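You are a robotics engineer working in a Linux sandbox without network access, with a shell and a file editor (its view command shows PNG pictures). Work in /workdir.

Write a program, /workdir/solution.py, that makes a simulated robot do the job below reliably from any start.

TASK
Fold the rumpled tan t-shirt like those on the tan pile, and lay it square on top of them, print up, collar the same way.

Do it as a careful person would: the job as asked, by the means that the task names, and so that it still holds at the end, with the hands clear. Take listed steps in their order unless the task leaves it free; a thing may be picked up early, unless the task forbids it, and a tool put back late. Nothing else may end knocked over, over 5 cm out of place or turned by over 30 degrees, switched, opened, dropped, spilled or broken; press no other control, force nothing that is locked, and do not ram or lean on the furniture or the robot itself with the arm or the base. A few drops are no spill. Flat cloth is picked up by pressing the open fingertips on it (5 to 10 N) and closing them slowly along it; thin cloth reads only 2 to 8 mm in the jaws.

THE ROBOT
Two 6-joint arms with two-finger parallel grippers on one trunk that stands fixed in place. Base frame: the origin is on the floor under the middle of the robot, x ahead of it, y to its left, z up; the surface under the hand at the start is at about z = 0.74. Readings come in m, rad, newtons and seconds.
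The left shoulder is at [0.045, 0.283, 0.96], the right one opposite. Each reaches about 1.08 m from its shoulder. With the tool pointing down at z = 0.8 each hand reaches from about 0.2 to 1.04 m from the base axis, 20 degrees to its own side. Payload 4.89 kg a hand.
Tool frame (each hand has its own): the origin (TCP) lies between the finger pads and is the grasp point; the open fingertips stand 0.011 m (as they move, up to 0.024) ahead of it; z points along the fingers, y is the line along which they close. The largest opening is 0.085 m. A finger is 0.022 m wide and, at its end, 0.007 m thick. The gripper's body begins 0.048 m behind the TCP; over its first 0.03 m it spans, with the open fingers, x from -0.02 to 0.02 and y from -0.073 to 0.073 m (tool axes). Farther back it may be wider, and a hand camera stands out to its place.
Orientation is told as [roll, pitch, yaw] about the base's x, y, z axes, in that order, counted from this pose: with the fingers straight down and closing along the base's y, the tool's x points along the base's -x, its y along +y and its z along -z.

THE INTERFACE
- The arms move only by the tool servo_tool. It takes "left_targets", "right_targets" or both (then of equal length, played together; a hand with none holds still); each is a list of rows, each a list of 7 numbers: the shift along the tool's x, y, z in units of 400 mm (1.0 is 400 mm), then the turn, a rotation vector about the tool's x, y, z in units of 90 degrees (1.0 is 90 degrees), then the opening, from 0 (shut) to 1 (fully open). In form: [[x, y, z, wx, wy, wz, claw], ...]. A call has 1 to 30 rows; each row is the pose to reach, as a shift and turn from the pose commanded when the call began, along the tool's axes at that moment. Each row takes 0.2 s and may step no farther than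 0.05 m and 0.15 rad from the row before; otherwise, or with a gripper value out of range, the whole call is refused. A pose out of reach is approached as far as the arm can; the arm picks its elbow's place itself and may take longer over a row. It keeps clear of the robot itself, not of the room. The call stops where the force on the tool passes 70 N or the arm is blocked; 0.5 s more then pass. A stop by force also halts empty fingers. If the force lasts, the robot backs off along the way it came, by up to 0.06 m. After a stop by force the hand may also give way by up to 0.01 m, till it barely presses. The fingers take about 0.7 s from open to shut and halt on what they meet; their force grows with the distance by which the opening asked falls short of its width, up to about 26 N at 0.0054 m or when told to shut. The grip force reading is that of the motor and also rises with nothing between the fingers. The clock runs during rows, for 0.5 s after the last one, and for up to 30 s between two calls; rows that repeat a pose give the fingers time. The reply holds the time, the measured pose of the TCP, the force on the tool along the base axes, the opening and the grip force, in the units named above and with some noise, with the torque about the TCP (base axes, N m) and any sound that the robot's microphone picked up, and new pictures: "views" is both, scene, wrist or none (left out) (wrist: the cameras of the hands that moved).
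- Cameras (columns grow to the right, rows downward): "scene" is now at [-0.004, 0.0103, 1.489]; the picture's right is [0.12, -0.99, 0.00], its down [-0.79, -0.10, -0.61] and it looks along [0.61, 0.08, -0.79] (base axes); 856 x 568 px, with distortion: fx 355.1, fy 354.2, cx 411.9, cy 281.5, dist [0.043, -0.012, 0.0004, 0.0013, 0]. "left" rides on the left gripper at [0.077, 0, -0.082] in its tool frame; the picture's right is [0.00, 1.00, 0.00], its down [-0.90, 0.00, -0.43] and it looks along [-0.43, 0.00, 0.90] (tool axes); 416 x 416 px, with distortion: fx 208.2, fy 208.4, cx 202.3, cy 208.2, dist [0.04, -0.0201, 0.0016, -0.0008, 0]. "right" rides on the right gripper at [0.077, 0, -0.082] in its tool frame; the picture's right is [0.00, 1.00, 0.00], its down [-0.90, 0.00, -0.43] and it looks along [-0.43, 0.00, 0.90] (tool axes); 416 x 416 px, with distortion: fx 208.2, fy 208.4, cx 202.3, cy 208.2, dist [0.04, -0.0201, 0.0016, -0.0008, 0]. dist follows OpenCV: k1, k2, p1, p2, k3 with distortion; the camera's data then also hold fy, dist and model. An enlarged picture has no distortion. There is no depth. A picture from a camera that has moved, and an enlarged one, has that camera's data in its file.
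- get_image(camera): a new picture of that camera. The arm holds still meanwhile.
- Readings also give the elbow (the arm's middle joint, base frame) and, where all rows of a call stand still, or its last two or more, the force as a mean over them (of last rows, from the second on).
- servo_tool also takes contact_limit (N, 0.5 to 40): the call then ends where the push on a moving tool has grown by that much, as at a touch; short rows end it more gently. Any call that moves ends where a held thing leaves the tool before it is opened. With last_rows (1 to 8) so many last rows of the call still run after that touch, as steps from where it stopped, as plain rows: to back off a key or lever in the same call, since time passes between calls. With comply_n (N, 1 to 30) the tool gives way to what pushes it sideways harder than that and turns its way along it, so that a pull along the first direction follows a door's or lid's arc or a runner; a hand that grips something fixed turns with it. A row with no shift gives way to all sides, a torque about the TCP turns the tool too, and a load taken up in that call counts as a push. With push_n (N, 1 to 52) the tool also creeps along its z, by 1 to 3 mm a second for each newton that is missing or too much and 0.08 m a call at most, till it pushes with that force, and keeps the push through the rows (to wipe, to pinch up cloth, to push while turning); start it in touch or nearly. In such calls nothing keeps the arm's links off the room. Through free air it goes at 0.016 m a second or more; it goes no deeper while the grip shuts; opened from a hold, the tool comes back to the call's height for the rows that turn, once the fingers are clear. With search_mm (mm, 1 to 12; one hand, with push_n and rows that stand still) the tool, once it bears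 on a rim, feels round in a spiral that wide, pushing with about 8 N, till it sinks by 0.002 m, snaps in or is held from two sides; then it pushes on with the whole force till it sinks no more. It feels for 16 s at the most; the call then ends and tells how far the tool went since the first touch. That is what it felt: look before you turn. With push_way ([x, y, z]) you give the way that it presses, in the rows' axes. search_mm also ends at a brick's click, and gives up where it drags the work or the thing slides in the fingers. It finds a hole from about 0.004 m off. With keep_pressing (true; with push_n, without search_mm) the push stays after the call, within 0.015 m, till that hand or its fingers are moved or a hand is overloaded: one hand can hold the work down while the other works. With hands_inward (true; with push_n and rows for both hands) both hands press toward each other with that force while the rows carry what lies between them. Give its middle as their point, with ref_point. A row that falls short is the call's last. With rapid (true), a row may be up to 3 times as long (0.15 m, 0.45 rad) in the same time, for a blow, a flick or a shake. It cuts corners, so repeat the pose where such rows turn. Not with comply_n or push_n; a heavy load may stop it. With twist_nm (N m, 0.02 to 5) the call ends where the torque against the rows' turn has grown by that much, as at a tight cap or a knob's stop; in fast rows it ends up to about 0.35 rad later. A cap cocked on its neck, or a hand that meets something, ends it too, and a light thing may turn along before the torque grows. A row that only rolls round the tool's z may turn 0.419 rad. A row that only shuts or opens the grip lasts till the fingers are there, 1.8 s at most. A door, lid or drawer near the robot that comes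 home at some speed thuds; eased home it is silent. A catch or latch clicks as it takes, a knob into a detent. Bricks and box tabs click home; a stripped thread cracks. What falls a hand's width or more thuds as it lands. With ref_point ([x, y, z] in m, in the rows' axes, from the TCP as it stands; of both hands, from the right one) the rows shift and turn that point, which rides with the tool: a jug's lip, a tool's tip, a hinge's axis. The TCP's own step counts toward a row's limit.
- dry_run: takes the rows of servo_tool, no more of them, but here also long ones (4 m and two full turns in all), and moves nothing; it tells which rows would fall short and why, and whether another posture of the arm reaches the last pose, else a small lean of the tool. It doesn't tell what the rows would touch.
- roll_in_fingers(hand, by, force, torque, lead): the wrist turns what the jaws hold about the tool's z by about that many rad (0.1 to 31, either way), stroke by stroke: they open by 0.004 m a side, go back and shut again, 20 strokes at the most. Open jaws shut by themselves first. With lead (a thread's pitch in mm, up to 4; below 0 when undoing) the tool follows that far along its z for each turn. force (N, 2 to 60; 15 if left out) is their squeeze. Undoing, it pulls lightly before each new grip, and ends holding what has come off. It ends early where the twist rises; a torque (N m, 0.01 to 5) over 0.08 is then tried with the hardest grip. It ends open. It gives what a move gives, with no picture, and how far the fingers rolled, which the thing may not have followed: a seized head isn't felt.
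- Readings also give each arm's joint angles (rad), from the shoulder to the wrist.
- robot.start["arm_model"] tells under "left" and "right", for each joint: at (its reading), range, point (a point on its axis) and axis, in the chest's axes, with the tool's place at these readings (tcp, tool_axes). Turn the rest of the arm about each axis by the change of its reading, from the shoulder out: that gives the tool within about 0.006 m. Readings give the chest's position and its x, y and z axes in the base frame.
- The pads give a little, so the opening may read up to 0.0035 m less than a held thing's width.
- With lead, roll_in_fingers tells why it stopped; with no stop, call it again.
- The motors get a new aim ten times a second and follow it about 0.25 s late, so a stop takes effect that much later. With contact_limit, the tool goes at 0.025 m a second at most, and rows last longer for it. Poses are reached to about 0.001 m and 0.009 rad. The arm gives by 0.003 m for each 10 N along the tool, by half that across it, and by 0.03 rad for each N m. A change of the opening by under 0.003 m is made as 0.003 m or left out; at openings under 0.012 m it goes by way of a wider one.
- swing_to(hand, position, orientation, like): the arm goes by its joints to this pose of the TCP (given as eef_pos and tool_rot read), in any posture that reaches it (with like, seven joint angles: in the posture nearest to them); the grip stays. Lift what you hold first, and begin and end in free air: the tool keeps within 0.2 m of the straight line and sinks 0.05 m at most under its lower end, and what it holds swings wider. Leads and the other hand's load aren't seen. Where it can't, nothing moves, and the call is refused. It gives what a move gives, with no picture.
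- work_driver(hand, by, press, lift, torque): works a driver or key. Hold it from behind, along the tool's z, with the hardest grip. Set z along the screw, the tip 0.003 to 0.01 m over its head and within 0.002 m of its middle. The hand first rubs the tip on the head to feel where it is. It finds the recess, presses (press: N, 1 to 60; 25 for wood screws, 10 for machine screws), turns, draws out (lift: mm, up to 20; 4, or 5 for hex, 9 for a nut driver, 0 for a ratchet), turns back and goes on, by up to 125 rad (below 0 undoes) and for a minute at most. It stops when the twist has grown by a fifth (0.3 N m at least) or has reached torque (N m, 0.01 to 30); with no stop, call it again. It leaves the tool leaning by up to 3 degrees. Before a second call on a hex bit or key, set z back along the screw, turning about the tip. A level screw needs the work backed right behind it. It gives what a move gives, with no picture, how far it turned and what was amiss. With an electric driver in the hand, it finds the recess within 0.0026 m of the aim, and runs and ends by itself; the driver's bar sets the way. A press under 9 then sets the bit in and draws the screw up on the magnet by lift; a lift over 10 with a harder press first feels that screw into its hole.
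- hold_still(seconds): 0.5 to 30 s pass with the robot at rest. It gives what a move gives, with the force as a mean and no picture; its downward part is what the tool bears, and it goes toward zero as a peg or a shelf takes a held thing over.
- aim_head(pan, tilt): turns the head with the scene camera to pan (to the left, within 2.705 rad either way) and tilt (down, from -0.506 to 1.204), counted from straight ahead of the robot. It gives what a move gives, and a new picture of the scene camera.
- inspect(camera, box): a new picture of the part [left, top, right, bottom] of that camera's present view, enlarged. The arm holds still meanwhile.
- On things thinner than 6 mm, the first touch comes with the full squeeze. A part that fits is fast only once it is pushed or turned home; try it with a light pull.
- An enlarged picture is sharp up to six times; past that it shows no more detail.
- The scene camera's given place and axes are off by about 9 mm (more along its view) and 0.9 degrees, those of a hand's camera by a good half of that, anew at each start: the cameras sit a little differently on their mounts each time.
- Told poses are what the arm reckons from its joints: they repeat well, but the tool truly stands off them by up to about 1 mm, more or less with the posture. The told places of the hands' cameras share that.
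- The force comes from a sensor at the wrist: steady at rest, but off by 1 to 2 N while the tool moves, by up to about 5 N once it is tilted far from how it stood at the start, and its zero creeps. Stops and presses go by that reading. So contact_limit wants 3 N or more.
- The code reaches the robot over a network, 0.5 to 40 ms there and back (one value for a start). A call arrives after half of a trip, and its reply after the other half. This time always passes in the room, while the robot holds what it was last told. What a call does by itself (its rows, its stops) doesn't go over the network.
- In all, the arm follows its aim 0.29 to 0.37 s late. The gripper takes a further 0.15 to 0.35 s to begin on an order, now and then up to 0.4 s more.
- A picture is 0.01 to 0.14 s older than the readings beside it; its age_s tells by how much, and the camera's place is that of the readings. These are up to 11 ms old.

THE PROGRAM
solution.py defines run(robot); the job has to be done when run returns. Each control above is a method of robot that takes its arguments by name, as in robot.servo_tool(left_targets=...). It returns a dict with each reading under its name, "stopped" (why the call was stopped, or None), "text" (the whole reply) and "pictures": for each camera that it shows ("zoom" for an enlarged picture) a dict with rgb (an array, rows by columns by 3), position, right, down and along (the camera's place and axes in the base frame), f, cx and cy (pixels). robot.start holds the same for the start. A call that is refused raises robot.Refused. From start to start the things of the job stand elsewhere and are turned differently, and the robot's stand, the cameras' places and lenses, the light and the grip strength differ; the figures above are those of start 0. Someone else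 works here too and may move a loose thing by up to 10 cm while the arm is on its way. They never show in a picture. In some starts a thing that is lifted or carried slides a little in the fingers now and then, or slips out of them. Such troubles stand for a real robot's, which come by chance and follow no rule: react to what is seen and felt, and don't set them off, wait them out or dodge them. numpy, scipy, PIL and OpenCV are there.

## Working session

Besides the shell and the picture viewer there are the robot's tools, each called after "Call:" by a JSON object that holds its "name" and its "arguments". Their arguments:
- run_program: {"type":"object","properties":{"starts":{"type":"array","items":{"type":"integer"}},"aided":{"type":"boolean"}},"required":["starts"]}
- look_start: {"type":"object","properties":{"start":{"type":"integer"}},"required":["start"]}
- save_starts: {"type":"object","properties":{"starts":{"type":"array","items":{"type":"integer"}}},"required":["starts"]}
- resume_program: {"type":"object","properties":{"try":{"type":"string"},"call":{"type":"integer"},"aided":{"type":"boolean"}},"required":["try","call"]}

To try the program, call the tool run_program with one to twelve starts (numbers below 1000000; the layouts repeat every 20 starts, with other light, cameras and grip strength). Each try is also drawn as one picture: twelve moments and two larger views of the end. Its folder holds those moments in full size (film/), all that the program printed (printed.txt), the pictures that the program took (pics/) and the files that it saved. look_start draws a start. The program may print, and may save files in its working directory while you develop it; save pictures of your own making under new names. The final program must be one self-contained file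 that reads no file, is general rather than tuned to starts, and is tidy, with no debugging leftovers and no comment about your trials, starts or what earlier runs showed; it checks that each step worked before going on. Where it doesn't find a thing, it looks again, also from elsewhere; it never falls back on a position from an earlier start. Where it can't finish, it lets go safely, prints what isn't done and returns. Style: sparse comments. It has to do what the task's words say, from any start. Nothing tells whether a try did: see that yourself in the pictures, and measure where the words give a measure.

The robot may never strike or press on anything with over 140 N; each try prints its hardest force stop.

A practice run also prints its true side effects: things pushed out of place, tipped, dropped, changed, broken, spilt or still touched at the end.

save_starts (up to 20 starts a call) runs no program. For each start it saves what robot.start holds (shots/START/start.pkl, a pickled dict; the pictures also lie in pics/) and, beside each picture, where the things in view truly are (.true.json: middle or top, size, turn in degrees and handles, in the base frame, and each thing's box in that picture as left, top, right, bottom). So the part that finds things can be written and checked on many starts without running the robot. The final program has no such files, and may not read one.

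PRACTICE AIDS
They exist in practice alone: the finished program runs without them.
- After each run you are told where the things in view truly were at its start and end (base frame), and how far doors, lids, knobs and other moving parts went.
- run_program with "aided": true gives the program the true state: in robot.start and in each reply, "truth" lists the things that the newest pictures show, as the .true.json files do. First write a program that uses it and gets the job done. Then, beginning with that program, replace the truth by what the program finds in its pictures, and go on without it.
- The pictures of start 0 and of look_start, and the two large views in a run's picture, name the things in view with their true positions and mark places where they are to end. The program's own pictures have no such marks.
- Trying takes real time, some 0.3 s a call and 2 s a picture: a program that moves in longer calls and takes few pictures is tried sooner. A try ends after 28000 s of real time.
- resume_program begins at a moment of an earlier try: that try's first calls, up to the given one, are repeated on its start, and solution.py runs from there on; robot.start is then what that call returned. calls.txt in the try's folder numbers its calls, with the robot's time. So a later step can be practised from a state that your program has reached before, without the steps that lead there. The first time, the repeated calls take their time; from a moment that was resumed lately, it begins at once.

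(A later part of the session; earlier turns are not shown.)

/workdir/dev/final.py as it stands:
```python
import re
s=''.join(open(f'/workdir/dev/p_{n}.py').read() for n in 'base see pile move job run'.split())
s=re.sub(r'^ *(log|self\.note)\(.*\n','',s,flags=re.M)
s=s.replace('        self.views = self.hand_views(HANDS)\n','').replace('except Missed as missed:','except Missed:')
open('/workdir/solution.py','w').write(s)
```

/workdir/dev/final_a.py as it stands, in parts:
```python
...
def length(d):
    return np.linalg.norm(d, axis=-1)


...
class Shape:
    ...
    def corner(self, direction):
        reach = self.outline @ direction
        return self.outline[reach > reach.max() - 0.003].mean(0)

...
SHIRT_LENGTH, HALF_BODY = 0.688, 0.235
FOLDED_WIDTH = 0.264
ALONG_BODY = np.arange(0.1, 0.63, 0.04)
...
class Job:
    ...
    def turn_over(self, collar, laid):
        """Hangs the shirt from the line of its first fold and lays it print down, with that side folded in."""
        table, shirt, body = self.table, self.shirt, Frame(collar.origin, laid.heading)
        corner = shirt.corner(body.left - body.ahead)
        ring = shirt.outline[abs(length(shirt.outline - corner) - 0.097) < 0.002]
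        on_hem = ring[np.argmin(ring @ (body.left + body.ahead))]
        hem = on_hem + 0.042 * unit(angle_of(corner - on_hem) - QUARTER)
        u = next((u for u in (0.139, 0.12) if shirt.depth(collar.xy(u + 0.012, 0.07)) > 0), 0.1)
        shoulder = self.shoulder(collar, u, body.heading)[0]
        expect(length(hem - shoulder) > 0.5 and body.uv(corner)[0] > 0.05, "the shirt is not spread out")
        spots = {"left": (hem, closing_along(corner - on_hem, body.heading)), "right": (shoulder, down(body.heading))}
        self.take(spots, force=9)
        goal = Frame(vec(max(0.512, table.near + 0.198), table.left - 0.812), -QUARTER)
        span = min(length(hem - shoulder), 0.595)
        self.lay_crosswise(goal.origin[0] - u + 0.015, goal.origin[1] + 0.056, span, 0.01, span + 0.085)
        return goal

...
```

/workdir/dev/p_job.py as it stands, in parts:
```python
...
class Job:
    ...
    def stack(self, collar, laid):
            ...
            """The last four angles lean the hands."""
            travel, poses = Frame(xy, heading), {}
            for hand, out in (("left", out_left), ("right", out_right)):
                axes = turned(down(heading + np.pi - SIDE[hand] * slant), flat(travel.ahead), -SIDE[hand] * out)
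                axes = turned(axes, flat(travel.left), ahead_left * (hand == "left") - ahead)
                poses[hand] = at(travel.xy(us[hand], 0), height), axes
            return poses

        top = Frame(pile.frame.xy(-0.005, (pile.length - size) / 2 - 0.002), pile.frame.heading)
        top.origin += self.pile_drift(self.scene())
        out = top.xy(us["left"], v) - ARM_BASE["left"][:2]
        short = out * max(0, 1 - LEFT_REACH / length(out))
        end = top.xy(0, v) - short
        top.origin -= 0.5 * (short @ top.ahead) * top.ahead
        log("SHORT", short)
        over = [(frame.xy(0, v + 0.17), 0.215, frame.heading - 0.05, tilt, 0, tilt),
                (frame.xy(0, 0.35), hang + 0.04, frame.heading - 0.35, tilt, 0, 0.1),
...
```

View /workdir/pics/t.png

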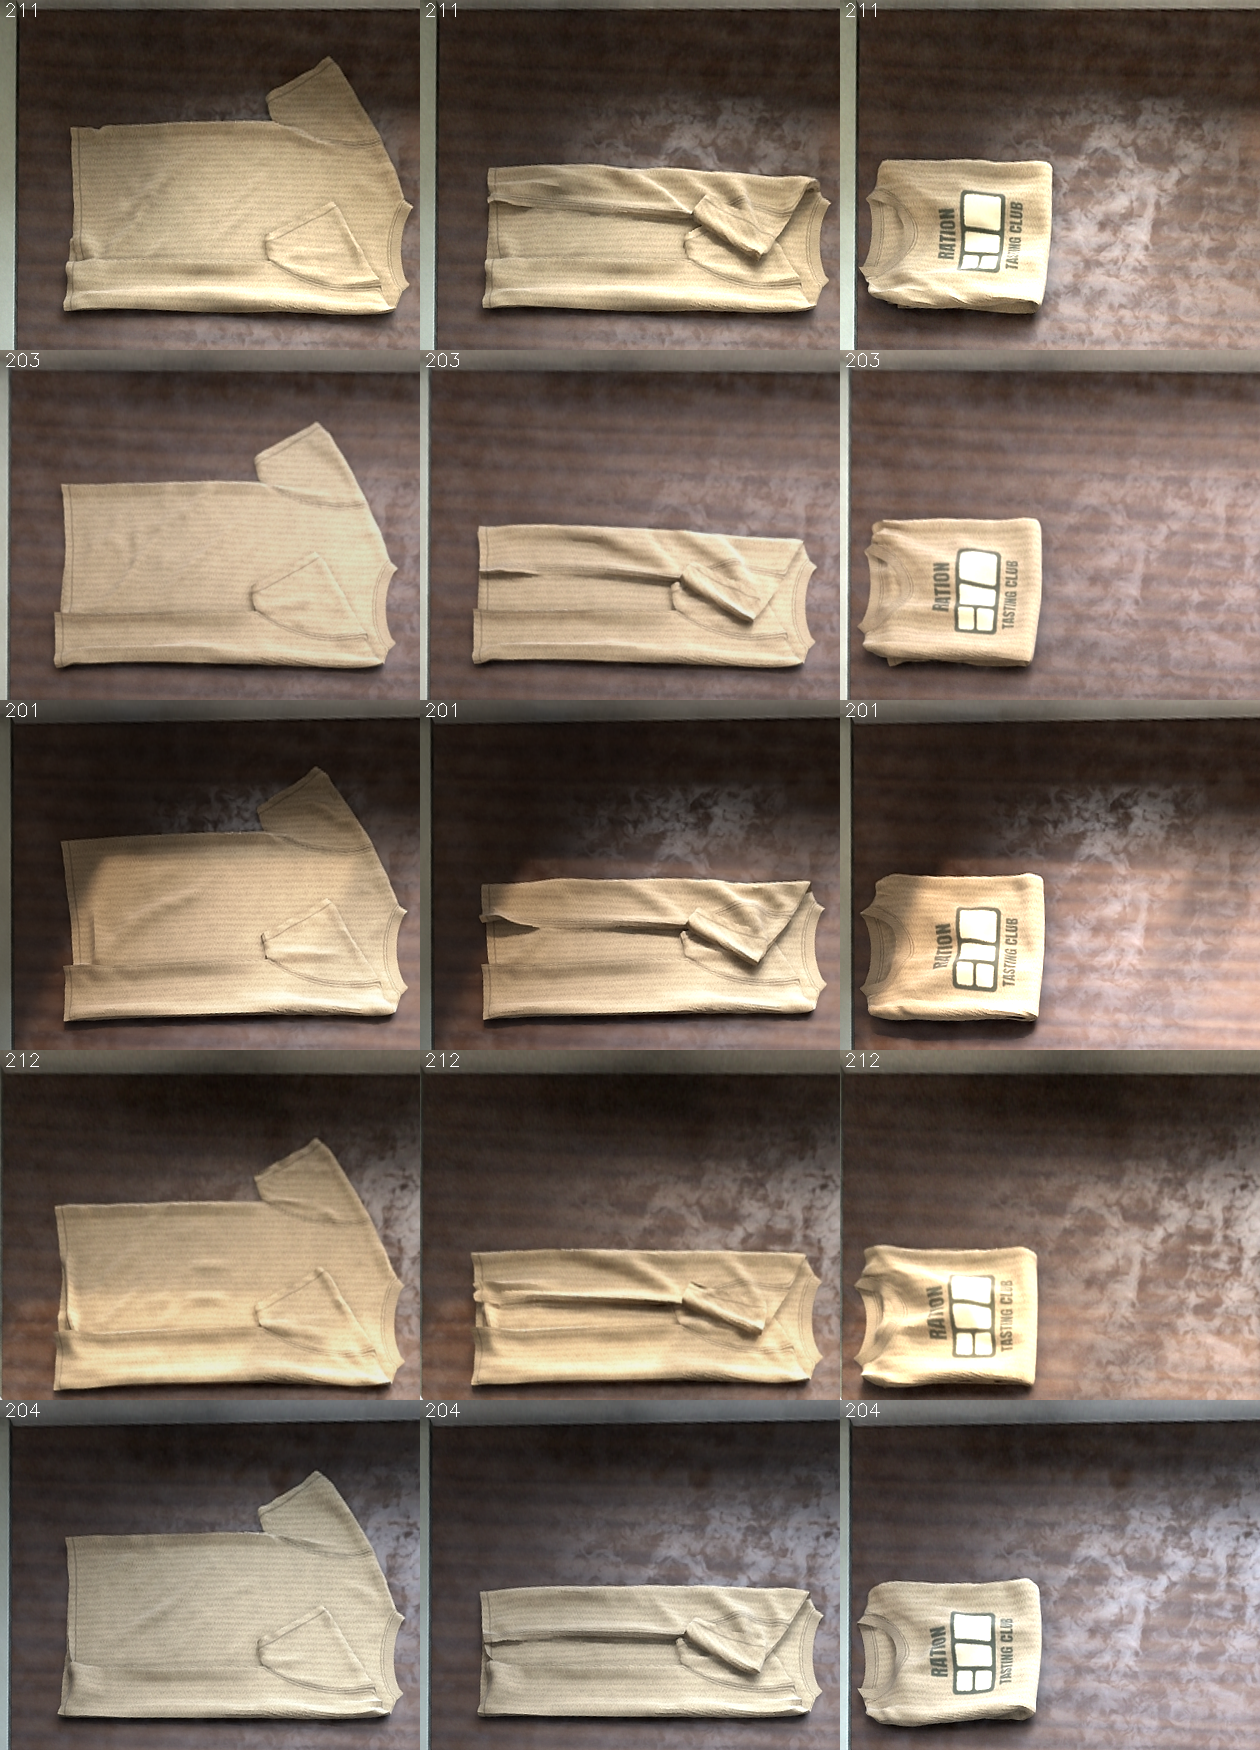

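```bash
cd /workdir && cp dev/p_job.py dev/old29_job.py && python - <<'EOF'
p='dev/p_job.py'; s=open(p).read()
s=s.replace("FOLDED_WIDTH = 0.264","FOLDED_WIDTH = 0.253")
s=s.replace("""        corner = shirt.corner(body.left - body.ahead)
        ring = shirt.outline[abs(length(shirt.outline - corner) - 0.097) < 0.002]
""","""        corner, line = shirt.corner(body.left - body.ahead), FOLDED_WIDTH / 2 + 0.007
        ring = shirt.outline[abs(length(shirt.outline - corner) - (HALF_BODY - line)) < 0.002]
""")
s=s.replace("for u in (0.139, 0.12) if","for u in (line, line - 0.016) if")
open(p,'w').write(s)
EOF
python dev/final.py && diff solution.py dev/final_a.py; python -c "import ast;ast.parse(open('solution.py').read())" && cp solution.py dev/final_b.py
```

```text
623c623
< FOLDED_WIDTH = 0.253
---
> FOLDED_WIDTH = 0.264
860,861c860,861
<         corner, line = shirt.corner(body.left - body.ahead), FOLDED_WIDTH / 2 + 0.007
<         ring = shirt.outline[abs(length(shirt.outline - corner) - (HALF_BODY - line)) < 0.002]
---
>         corner = shirt.corner(body.left - body.ahead)
>         ring = shirt.outline[abs(length(shirt.outline - corner) - 0.097) < 0.002]
864c864
<         u = next((u for u in (line, line - 0.016) if shirt.depth(collar.xy(u + 0.012, 0.07)) > 0), 0.1)
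---
>         u = next((u for u in (0.139, 0.12) if shirt.depth(collar.xy(u + 0.012, 0.07)) > 0), 0.1)
```

Call:
{"name": "run_program", "arguments": {"starts": [213,214,215,216,217,218,219,220,223,225,229,231]}}

```text
start 213: the program ran to its end; ended at 210 s after 78 calls; force stops 0; side effects: none; picture: runs/030_start213/film.png
truly, at the start (base frame, m): tan t-shirt middle [0.568, 0.01, 0.751], its own corners (two of the hem, then the upper outer ends) [[0.644, -0.018, 0.764], [0.404, 0.083, 0.763], [0.679, -0.276, 0.741], [0.461, 0.294, 0.741]], the middle of its top edge [0.761, 0.098, 0.742], 46% lying open; folded tan t-shirt middle [0.516, -0.563, 0.769], turned -89.0 degrees; folded tan t-shirt middle [0.522, -0.558, 0.749], turned -91.0 degrees
truly, at the end (base frame, m): tan t-shirt middle [0.49, -0.572, 0.793], its own corners (two of the hem, then the upper outer ends) [[0.629, -0.548, 0.781], [0.619, -0.592, 0.79], [0.473, -0.551, 0.791], [0.559, -0.625, 0.803]], the middle of its top edge [0.676, -0.557, 0.781], 27% lying open; folded tan t-shirt middle [0.516, -0.563, 0.769], turned -89.0 degrees; folded tan t-shirt middle [0.522, -0.558, 0.749], turned -91.0 degrees

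start 214: the program ran to its end; ended at 240 s after 91 calls; force stops 0; side effects: none; picture: runs/030_start214/film.png
truly, at the start (base frame, m): tan t-shirt middle [0.639, 0.075, 0.751], its own corners (two of the hem, then the upper outer ends) [[0.704, 0.026, 0.764], [0.504, 0.194, 0.763], [0.66, -0.23, 0.741], [0.621, 0.379, 0.741]], the middle of its top edge [0.849, 0.102, 0.742], 46% lying open; folded tan t-shirt middle [0.616, -0.513, 0.769], turned -89.0 degrees; folded tan t-shirt middle [0.622, -0.508, 0.749], turned -91.0 degrees; stew carton middle [0.724, 0.709, 0.809], turned -91.0 degrees
truly, at the end (base frame, m): tan t-shirt middle [0.59, -0.527, 0.793], its own corners (two of the hem, then the upper outer ends) [[0.719, -0.489, 0.791], [0.709, -0.529, 0.788], [0.565, -0.571, 0.802], [0.666, -0.567, 0.8]], the middle of its top edge [0.775, -0.508, 0.781], 27% lying open; folded tan t-shirt middle [0.616, -0.513, 0.769], turned -89.0 degrees; folded tan t-shirt middle [0.622, -0.508, 0.749], turned -91.0 degrees

start 215: the program ran to its end; ended at 190 s after 77 calls; force stops 0; side effects: none; picture: runs/030_start215/film.png
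truly, at the start (base frame, m): tan t-shirt middle [0.565, 0.028, 0.751], its own corners (two of the hem, then the upper outer ends) [[0.636, -0.013, 0.764], [0.417, 0.129, 0.763], [0.625, -0.273, 0.741], [0.51, 0.327, 0.741]], the middle of its top edge [0.771, 0.081, 0.742], 46% lying open; folded tan t-shirt middle [0.516, -0.563, 0.769], turned -89.0 degrees
truly, at the end (base frame, m): tan t-shirt middle [0.485, -0.568, 0.794], its own corners (two of the hem, then the upper outer ends) [[0.632, -0.541, 0.781], [0.611, -0.59, 0.798], [0.447, -0.576, 0.784], [0.531, -0.619, 0.795]], the middle of its top edge [0.666, -0.565, 0.781], 26% lying open; folded tan t-shirt middle [0.516, -0.563, 0.769], turned -89.0 degrees; folded tan t-shirt middle [0.522, -0.558, 0.749], turned -91.0 degrees

start 216: the program ran to its end; ended at 200 s after 78 calls; force stops 0; side effects: none; picture: runs/030_start216/film.png
truly, at the start (base frame, m): tan t-shirt middle [0.556, 0.0, 0.751], its own corners (two of the hem, then the upper outer ends) [[0.618, -0.052, 0.764], [0.426, 0.125, 0.763], [0.562, -0.306, 0.741], [0.553, 0.304, 0.741]], the middle of its top edge [0.767, 0.017, 0.742], 46% lying open; folded tan t-shirt middle [0.516, -0.563, 0.769], turned -89.0 degrees; folded tan t-shirt middle [0.522, -0.558, 0.749], turned -91.0 degrees
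truly, at the end (base frame, m): tan t-shirt middle [0.487, -0.573, 0.793], its own corners (two of the hem, then the upper outer ends) [[0.621, -0.546, 0.787], [0.604, -0.579, 0.789], [0.449, -0.6, 0.789], [0.558, -0.616, 0.8]], the middle of its top edge [0.665, -0.555, 0.781], 26% lying open; folded tan t-shirt middle [0.516, -0.563, 0.769], turned -89.0 degrees; folded tan t-shirt middle [0.522, -0.558, 0.749], turned -91.0 degrees

start 217: the program ran to its end; ended at 223 s after 84 calls; force stops 0; side effects: none; picture: runs/030_start217/film.png
truly, at the start (base frame, m): tan t-shirt middle [0.564, -0.024, 0.751], its own corners (two of the hem, then the upper outer ends) [[0.628, -0.074, 0.764], [0.431, 0.097, 0.763], [0.58, -0.33, 0.741], [0.552, 0.28, 0.741]], the middle of its top edge [0.775, -0.001, 0.742], 46% lying open; folded tan t-shirt middle [0.516, -0.563, 0.769], turned -89.0 degrees; folded tan t-shirt middle [0.522, -0.558, 0.749], turned -91.0 degrees
truly, at the end (base frame, m): tan t-shirt middle [0.492, -0.567, 0.794], its own corners (two of the hem, then the upper outer ends) [[0.637, -0.525, 0.781], [0.615, -0.585, 0.788], [0.444, -0.606, 0.786], [0.532, -0.619, 0.805]], the middle of its top edge [0.674, -0.553, 0.781], 26% lying open; folded tan t-shirt middle [0.516, -0.563, 0.769], turned -89.0 degrees; folded tan t-shirt middle [0.522, -0.558, 0.749], turned -91.0 degrees

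start 218: the program ran to its end; ended at 236 s after 92 calls; force stops 0; side effects: none; picture: runs/030_start218/film.png
truly, at the start (base frame, m): tan t-shirt middle [0.646, 0.019, 0.751], its own corners (two of the hem, then the upper outer ends) [[0.716, -0.022, 0.764], [0.498, 0.12, 0.763], [0.704, -0.282, 0.741], [0.592, 0.318, 0.741]], the middle of its top edge [0.852, 0.071, 0.742], 46% lying open; folded tan t-shirt middle [0.616, -0.513, 0.769], turned -89.0 degrees; folded tan t-shirt middle [0.622, -0.508, 0.749], turned -91.0 degrees; stew carton middle [0.724, 0.709, 0.809], turned -91.0 degrees; heater sleeve middle [0.724, 0.756, 0.806], turned -91.0 degrees
truly, at the end (base frame, m): tan t-shirt middle [0.59, -0.514, 0.793], its own corners (two of the hem, then the upper outer ends) [[0.736, -0.504, 0.786], [0.727, -0.556, 0.791], [0.539, -0.567, 0.8], [0.649, -0.569, 0.803]], the middle of its top edge [0.769, -0.511, 0.781], 26% lying open; folded tan t-shirt middle [0.616, -0.513, 0.769], turned -89.0 degrees; folded tan t-shirt middle [0.622, -0.508, 0.749], turned -91.0 degrees

start 219: the program ran to its end; ended at 232 s after 90 calls; force stops 0; side effects: none; picture: runs/030_start219/film.png
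truly, at the start (base frame, m): tan t-shirt middle [0.669, 0.007, 0.751], its own corners (two of the hem, then the upper outer ends) [[0.736, -0.039, 0.764], [0.53, 0.121, 0.763], [0.702, -0.297, 0.741], [0.64, 0.31, 0.741]], the middle of its top edge [0.879, 0.042, 0.742], 46% lying open; folded tan t-shirt middle [0.616, -0.563, 0.769], turned -89.0 degrees; folded tan t-shirt middle [0.622, -0.558, 0.749], turned -91.0 degrees
truly, at the end (base frame, m): tan t-shirt middle [0.593, -0.569, 0.793], its own corners (two of the hem, then the upper outer ends) [[0.734, -0.541, 0.797], [0.741, -0.61, 0.791], [0.563, -0.573, 0.787], [0.647, -0.629, 0.795]], the middle of its top edge [0.766, -0.561, 0.781], 26% lying open; folded tan t-shirt middle [0.616, -0.563, 0.769], turned -89.0 degrees; folded tan t-shirt middle [0.622, -0.558, 0.749], turned -91.0 degrees

start 220: the program ran to its end; ended at 207 s after 80 calls; force stops 0; side effects: none; picture: runs/030_start220/film.png
truly, at the start (base frame, m): tan t-shirt middle [0.564, 0.019, 0.751], its own corners (two of the hem, then the upper outer ends) [[0.628, -0.031, 0.764], [0.432, 0.141, 0.764], [0.579, -0.287, 0.741], [0.553, 0.323, 0.741]], the middle of its top edge [0.775, 0.041, 0.742], 46% lying open; folded tan t-shirt middle [0.516, -0.563, 0.769], turned -89.0 degrees; folded tan t-shirt middle [0.522, -0.558, 0.749], turned -91.0 degrees
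truly, at the end (base frame, m): tan t-shirt middle [0.493, -0.566, 0.793], its own corners (two of the hem, then the upper outer ends) [[0.639, -0.522, 0.794], [0.616, -0.581, 0.788], [0.45, -0.603, 0.795], [0.557, -0.59, 0.799]], the middle of its top edge [0.677, -0.546, 0.781], 27% lying open; folded tan t-shirt middle [0.516, -0.562, 0.769], turned -89.0 degrees; folded tan t-shirt middle [0.522, -0.558, 0.749], turned -91.0 degrees

start 223: the program ran to its end; ended at 206 s after 79 calls; force stops 0; side effects: none; picture: runs/030_start223/film.png
truly, at the start (base frame, m): tan t-shirt middle [0.474, -0.05, 0.751], its own corners (two of the hem, then the upper outer ends) [[0.545, -0.09, 0.764], [0.324, 0.049, 0.764], [0.537, -0.35, 0.741], [0.415, 0.248, 0.741]], the middle of its top edge [0.679, 0.005, 0.742], 46% lying open; folded tan t-shirt middle [0.516, -0.563, 0.769], turned -89.0 degrees; folded tan t-shirt middle [0.522, -0.558, 0.749], turned -91.0 degrees
truly, at the end (base frame, m): tan t-shirt middle [0.487, -0.578, 0.794], its own corners (two of the hem, then the upper outer ends) [[0.628, -0.547, 0.787], [0.617, -0.603, 0.792], [0.426, -0.63, 0.792], [0.52, -0.606, 0.8]], the middle of its top edge [0.674, -0.566, 0.781], 27% lying open; folded tan t-shirt middle [0.516, -0.563, 0.769], turned -89.0 degrees; folded tan t-shirt middle [0.522, -0.558, 0.749], turned -91.0 degrees

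start 225: the program ran to its end; ended at 219 s after 83 calls; force stops 0; side effects: none; picture: runs/030_start225/film.png
truly, at the start (base frame, m): tan t-shirt middle [0.582, -0.065, 0.751], its own corners (two of the hem, then the upper outer ends) [[0.659, -0.091, 0.764], [0.417, 0.006, 0.763], [0.697, -0.348, 0.741], [0.471, 0.219, 0.741]], the middle of its top edge [0.774, 0.026, 0.742], 46% lying open; stew carton middle [0.674, 0.609, 0.809], turned -91.0 degrees; folded tan t-shirt middle [0.566, -0.613, 0.769], turned -89.0 degrees; folded tan t-shirt middle [0.572, -0.608, 0.749], turned -91.0 degrees
truly, at the end (base frame, m): tan t-shirt middle [0.534, -0.612, 0.793], its own corners (two of the hem, then the upper outer ends) [[0.669, -0.601, 0.785], [0.671, -0.672, 0.789], [0.524, -0.601, 0.796], [0.591, -0.672, 0.793]], the middle of its top edge [0.715, -0.618, 0.781], 27% lying open; folded tan t-shirt middle [0.566, -0.613, 0.769], turned -89.0 degrees; folded tan t-shirt middle [0.572, -0.608, 0.749], turned -91.0 degrees

start 229: the program ran to its end; ended at 217 s after 84 calls; force stops 0; side effects: none; picture: runs/030_start229/film.png
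truly, at the start (base frame, m): tan t-shirt middle [0.613, -0.06, 0.751], its own corners (two of the hem, then the upper outer ends) [[0.68, -0.107, 0.764], [0.475, 0.054, 0.764], [0.644, -0.365, 0.741], [0.586, 0.243, 0.741]], the middle of its top edge [0.823, -0.027, 0.742], 46% lying open; folded tan t-shirt middle [0.566, -0.613, 0.769], turned -89.0 degrees; folded tan t-shirt middle [0.572, -0.608, 0.749], turned -91.0 degrees
truly, at the end (base frame, m): tan t-shirt middle [0.529, -0.607, 0.794], its own corners (two of the hem, then the upper outer ends) [[0.669, -0.577, 0.784], [0.646, -0.638, 0.79], [0.479, -0.632, 0.794], [0.567, -0.655, 0.802]], the middle of its top edge [0.71, -0.61, 0.781], 27% lying open; folded tan t-shirt middle [0.566, -0.613, 0.769], turned -89.0 degrees; folded tan t-shirt middle [0.572, -0.608, 0.749], turned -91.0 degrees

start 231: the program ran to its end; ended at 202 s after 82 calls; force stops 0; side effects: none; picture: runs/030_start231/film.png
truly, at the start (base frame, m): tan t-shirt middle [0.544, -0.002, 0.751], its own corners (two of the hem, then the upper outer ends) [[0.619, -0.032, 0.764], [0.383, 0.077, 0.763], [0.645, -0.291, 0.741], [0.447, 0.286, 0.741]], the middle of its top edge [0.74, 0.079, 0.742], 46% lying open; folded tan t-shirt middle [0.516, -0.613, 0.769], turned -89.0 degrees; folded tan t-shirt middle [0.522, -0.608, 0.749], turned -91.0 degrees
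truly, at the end (base frame, m): tan t-shirt middle [0.49, -0.614, 0.794], its own corners (two of the hem, then the upper outer ends) [[0.62, -0.589, 0.786], [0.626, -0.649, 0.79], [0.477, -0.578, 0.789], [0.559, -0.655, 0.794]], the middle of its top edge [0.676, -0.623, 0.781], 26% lying open; folded tan t-shirt middle [0.516, -0.613, 0.769], turned -89.0 degrees; folded tan t-shirt middle [0.522, -0.608, 0.749], turned -91.0 degrees
```

```bash
cd /workdir && python dev/judge.py 030; for d in runs/030_*; do echo "$d: $(cat $d/printed.txt)"; done
```

```text
start213 beyond pile 10 mm pile (np.float64(276.0), np.int64(361)) now (np.float64(281.0), np.int64(373))
start214 beyond pile 23 mm pile (np.float64(280.0), np.int64(367)) now (np.float64(284.0), np.int64(377))
start215 beyond pile 16 mm pile (np.float64(277.0), np.int64(360)) now (np.float64(279.0), np.int64(365))
start216 beyond pile 16 mm pile (np.float64(276.0), np.int64(358)) now (np.float64(272.0), np.int64(367))
start217 beyond pile 12 mm pile (np.float64(275.0), np.int64(360)) now (np.float64(279.0), np.int64(363))
start218 beyond pile 12 mm pile (np.float64(270.0), np.int64(353)) now (np.float64(272.0), np.int64(356))
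start219 beyond pile 12 mm pile (np.float64(282.0), np.int64(366)) now (np.float64(281.0), np.int64(368))
start220 beyond pile 16 mm pile (np.float64(279.0), np.int64(366)) now (np.float64(283.0), np.int64(380))
start223 beyond pile 20 mm pile (np.float64(273.5), np.int64(356)) now (np.float64(283.0), np.int64(368))
start225 beyond pile 18 mm pile (np.float64(270.0), np.int64(355)) now (np.float64(274.0), np.int64(364))
start229 beyond pile 24 mm pile (np.float64(274.0), np.int64(358)) now (np.float64(283.0), np.int64(368))
start231 beyond pile 15 mm pile (np.float64(276.0), np.int64(357)) now (np.float64(278.0), np.int64(363))
runs/030_start213: 
runs/030_start214: 
runs/030_start215: 
runs/030_start216: 
runs/030_start217: 
runs/030_start218: 
runs/030_start219: 
runs/030_start220: 
runs/030_start223: 
runs/030_start225: 
runs/030_start229: 
runs/030_start231: 
```

View /workdir/pics/t.png

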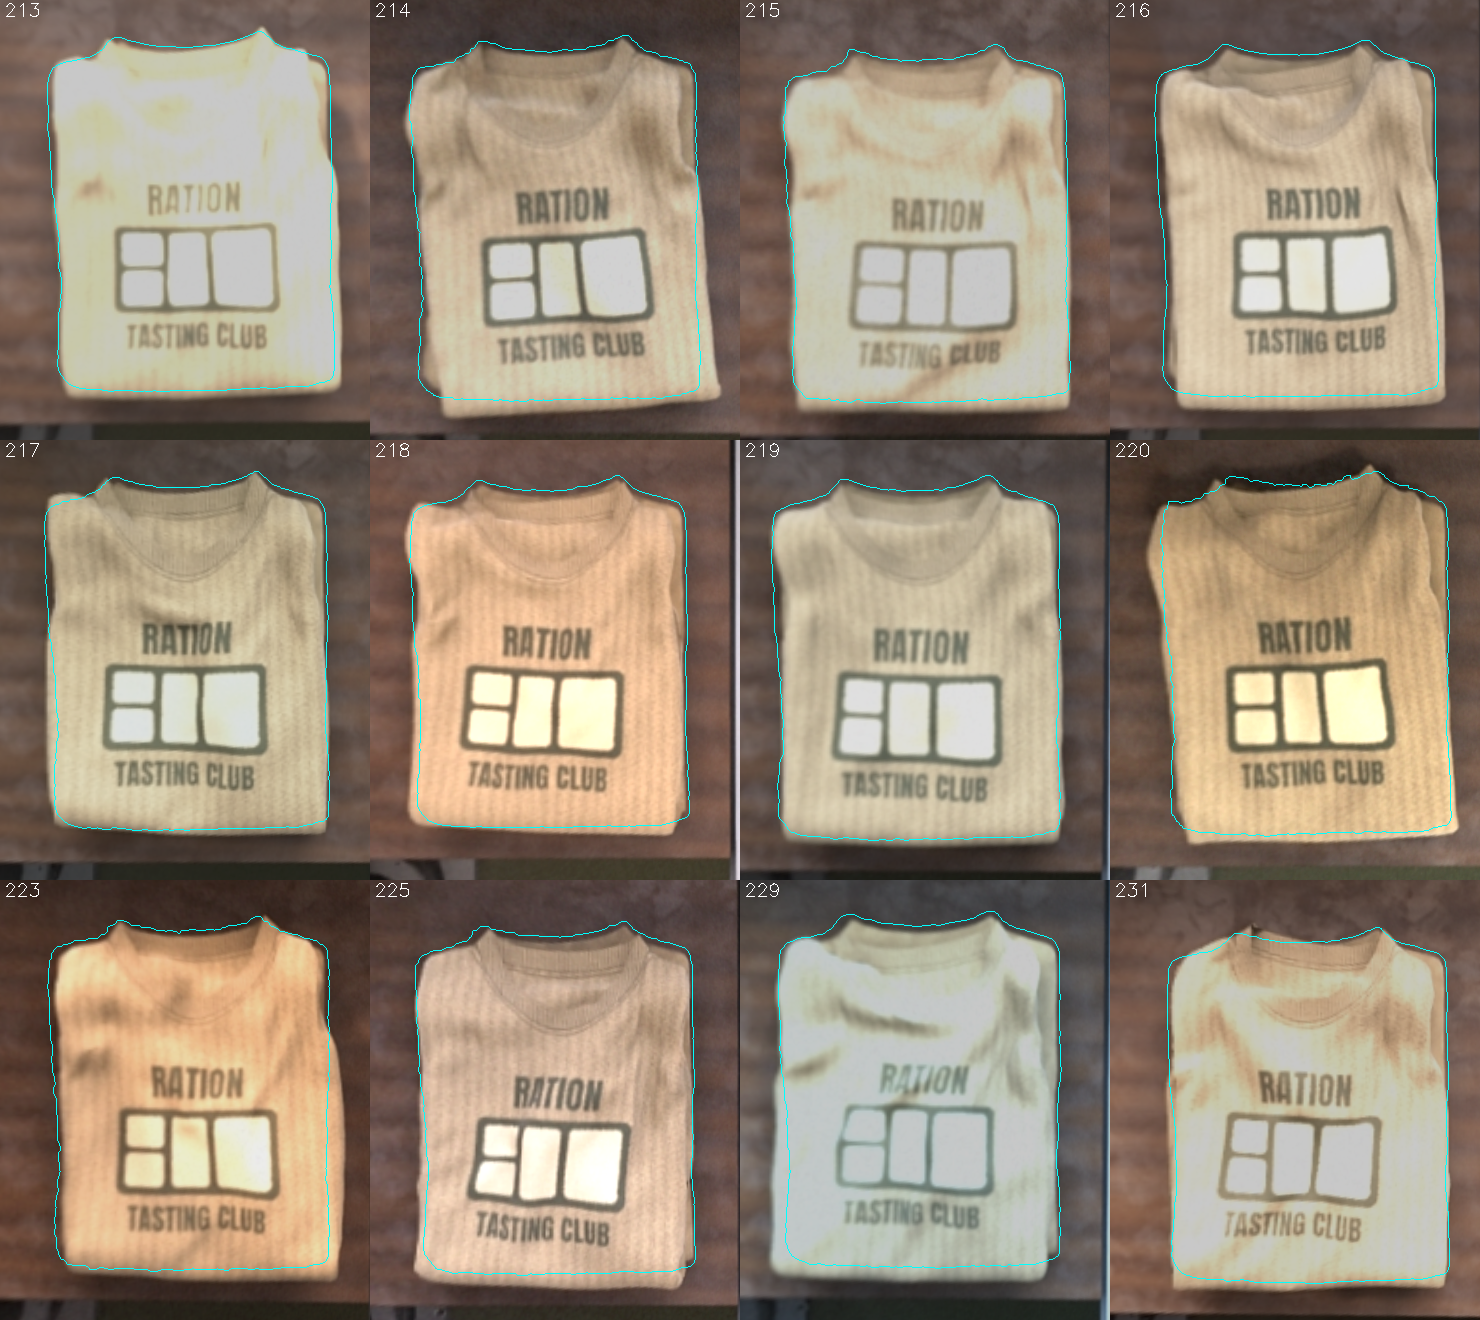

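View /workdir/runs/030_start229/film.png

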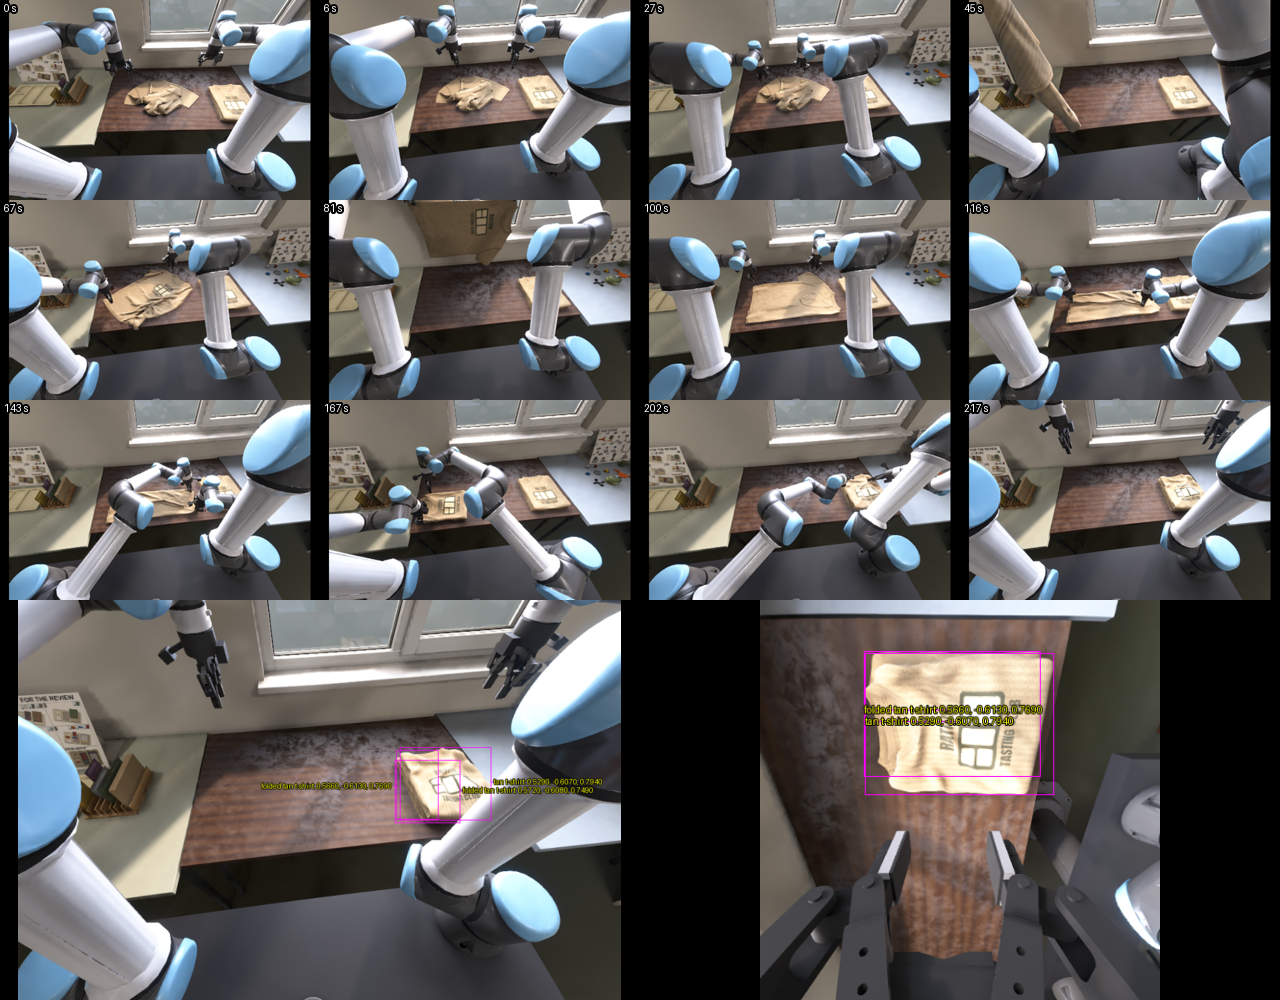

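View /workdir/runs/030_start214/film.png

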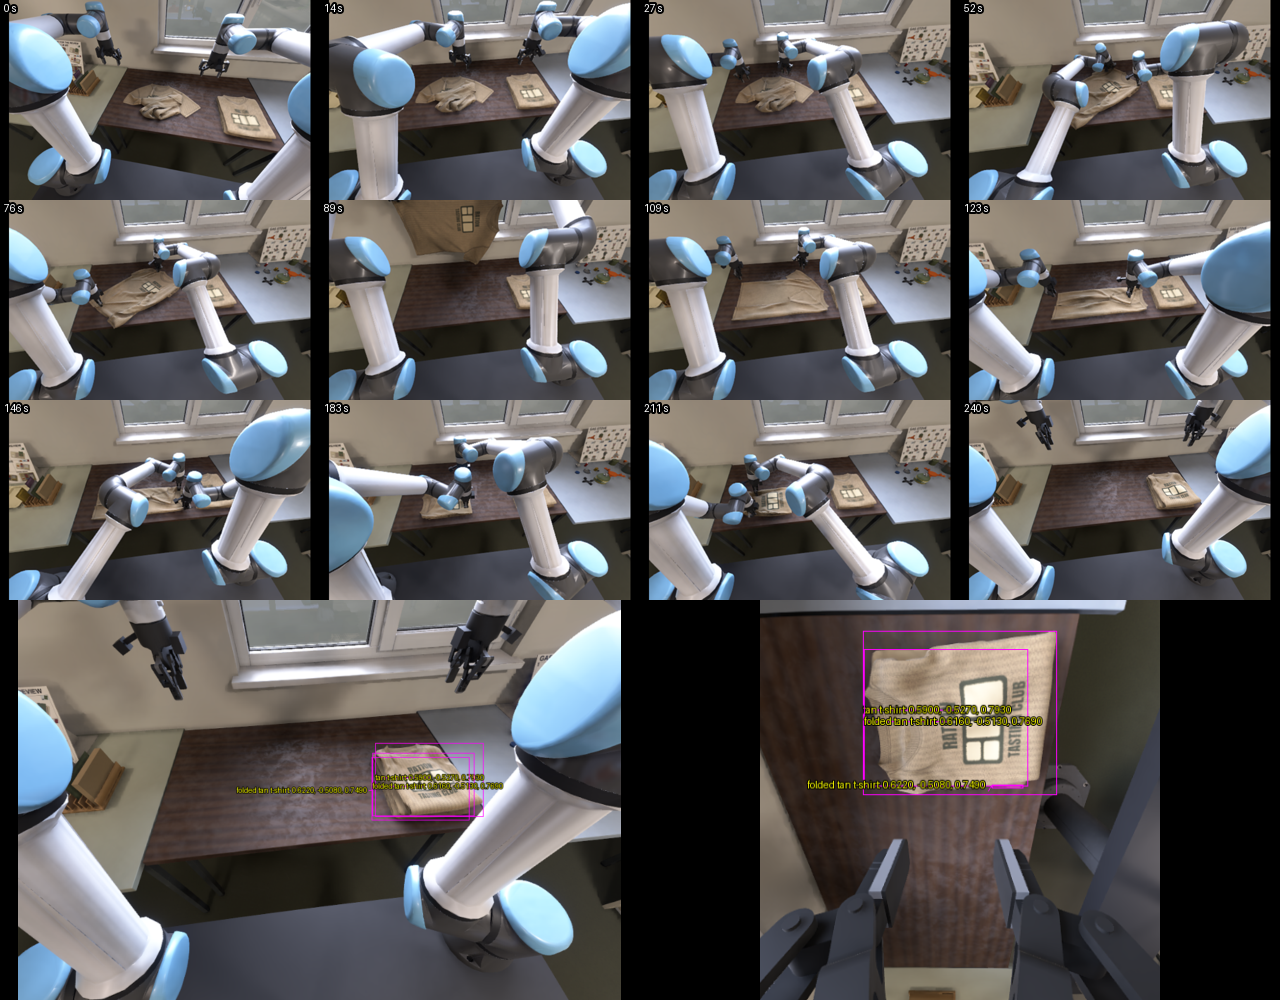

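```bash
cd /workdir && cp dev/p_job.py dev/old30_job.py && sed -i 's|pile.frame.xy(-0.005, (pile.length - size) / 2 - 0.002)|pile.frame.xy(-0.003, (pile.length - size) / 2 - 0.006)|' dev/p_job.py && python dev/final.py && diff solution.py dev/final_b.py; cp solution.py dev/final_c.py; sed -n '/^class Frame/,/^def /p' solution.py
```

```text
1004c1004
<         top = Frame(pile.frame.xy(-0.003, (pile.length - size) / 2 - 0.006), pile.frame.heading)
---
>         top = Frame(pile.frame.xy(-0.005, (pile.length - size) / 2 - 0.002), pile.frame.heading)
class Frame:
    """Garment coordinates: u to the left of the heading, v back from the origin."""

    def __init__(self, origin, heading):
        self.origin, self.heading = np.asarray(origin, float), heading
        self.ahead, self.left = unit(heading), unit(heading + QUARTER)

    def xy(self, u, v):
        return self.origin + np.multiply.outer(u, self.left) - np.multiply.outer(v, self.ahead)

    def uv(self, xy):
        d = xy - self.origin
        return d @ self.left, -d @ self.ahead

    def box(self, right, left, front, back):
        return self.xy(vec(right, left, left, right), vec(front, front, back, back))

# Seeing: every picture is redrawn as a plan of the table.

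CELL = 0.0015
PLAN_CORNER = vec(1.2, 0.66)
PLAN_ROWS, PLAN_COLS = 700, 1060
CLOTH_CONTRAST = 0.14, 0.18
CAMERAS = ("scene",) + HANDS
MOUNT_SPREAD = np.array([[6, 6, 12, 10, 10, 10], [3.5, 3.5, 7, 6, 6, 6], [3.5, 3.5, 7, 6, 6, 6]]) / 1000


def to_xy(px):
```

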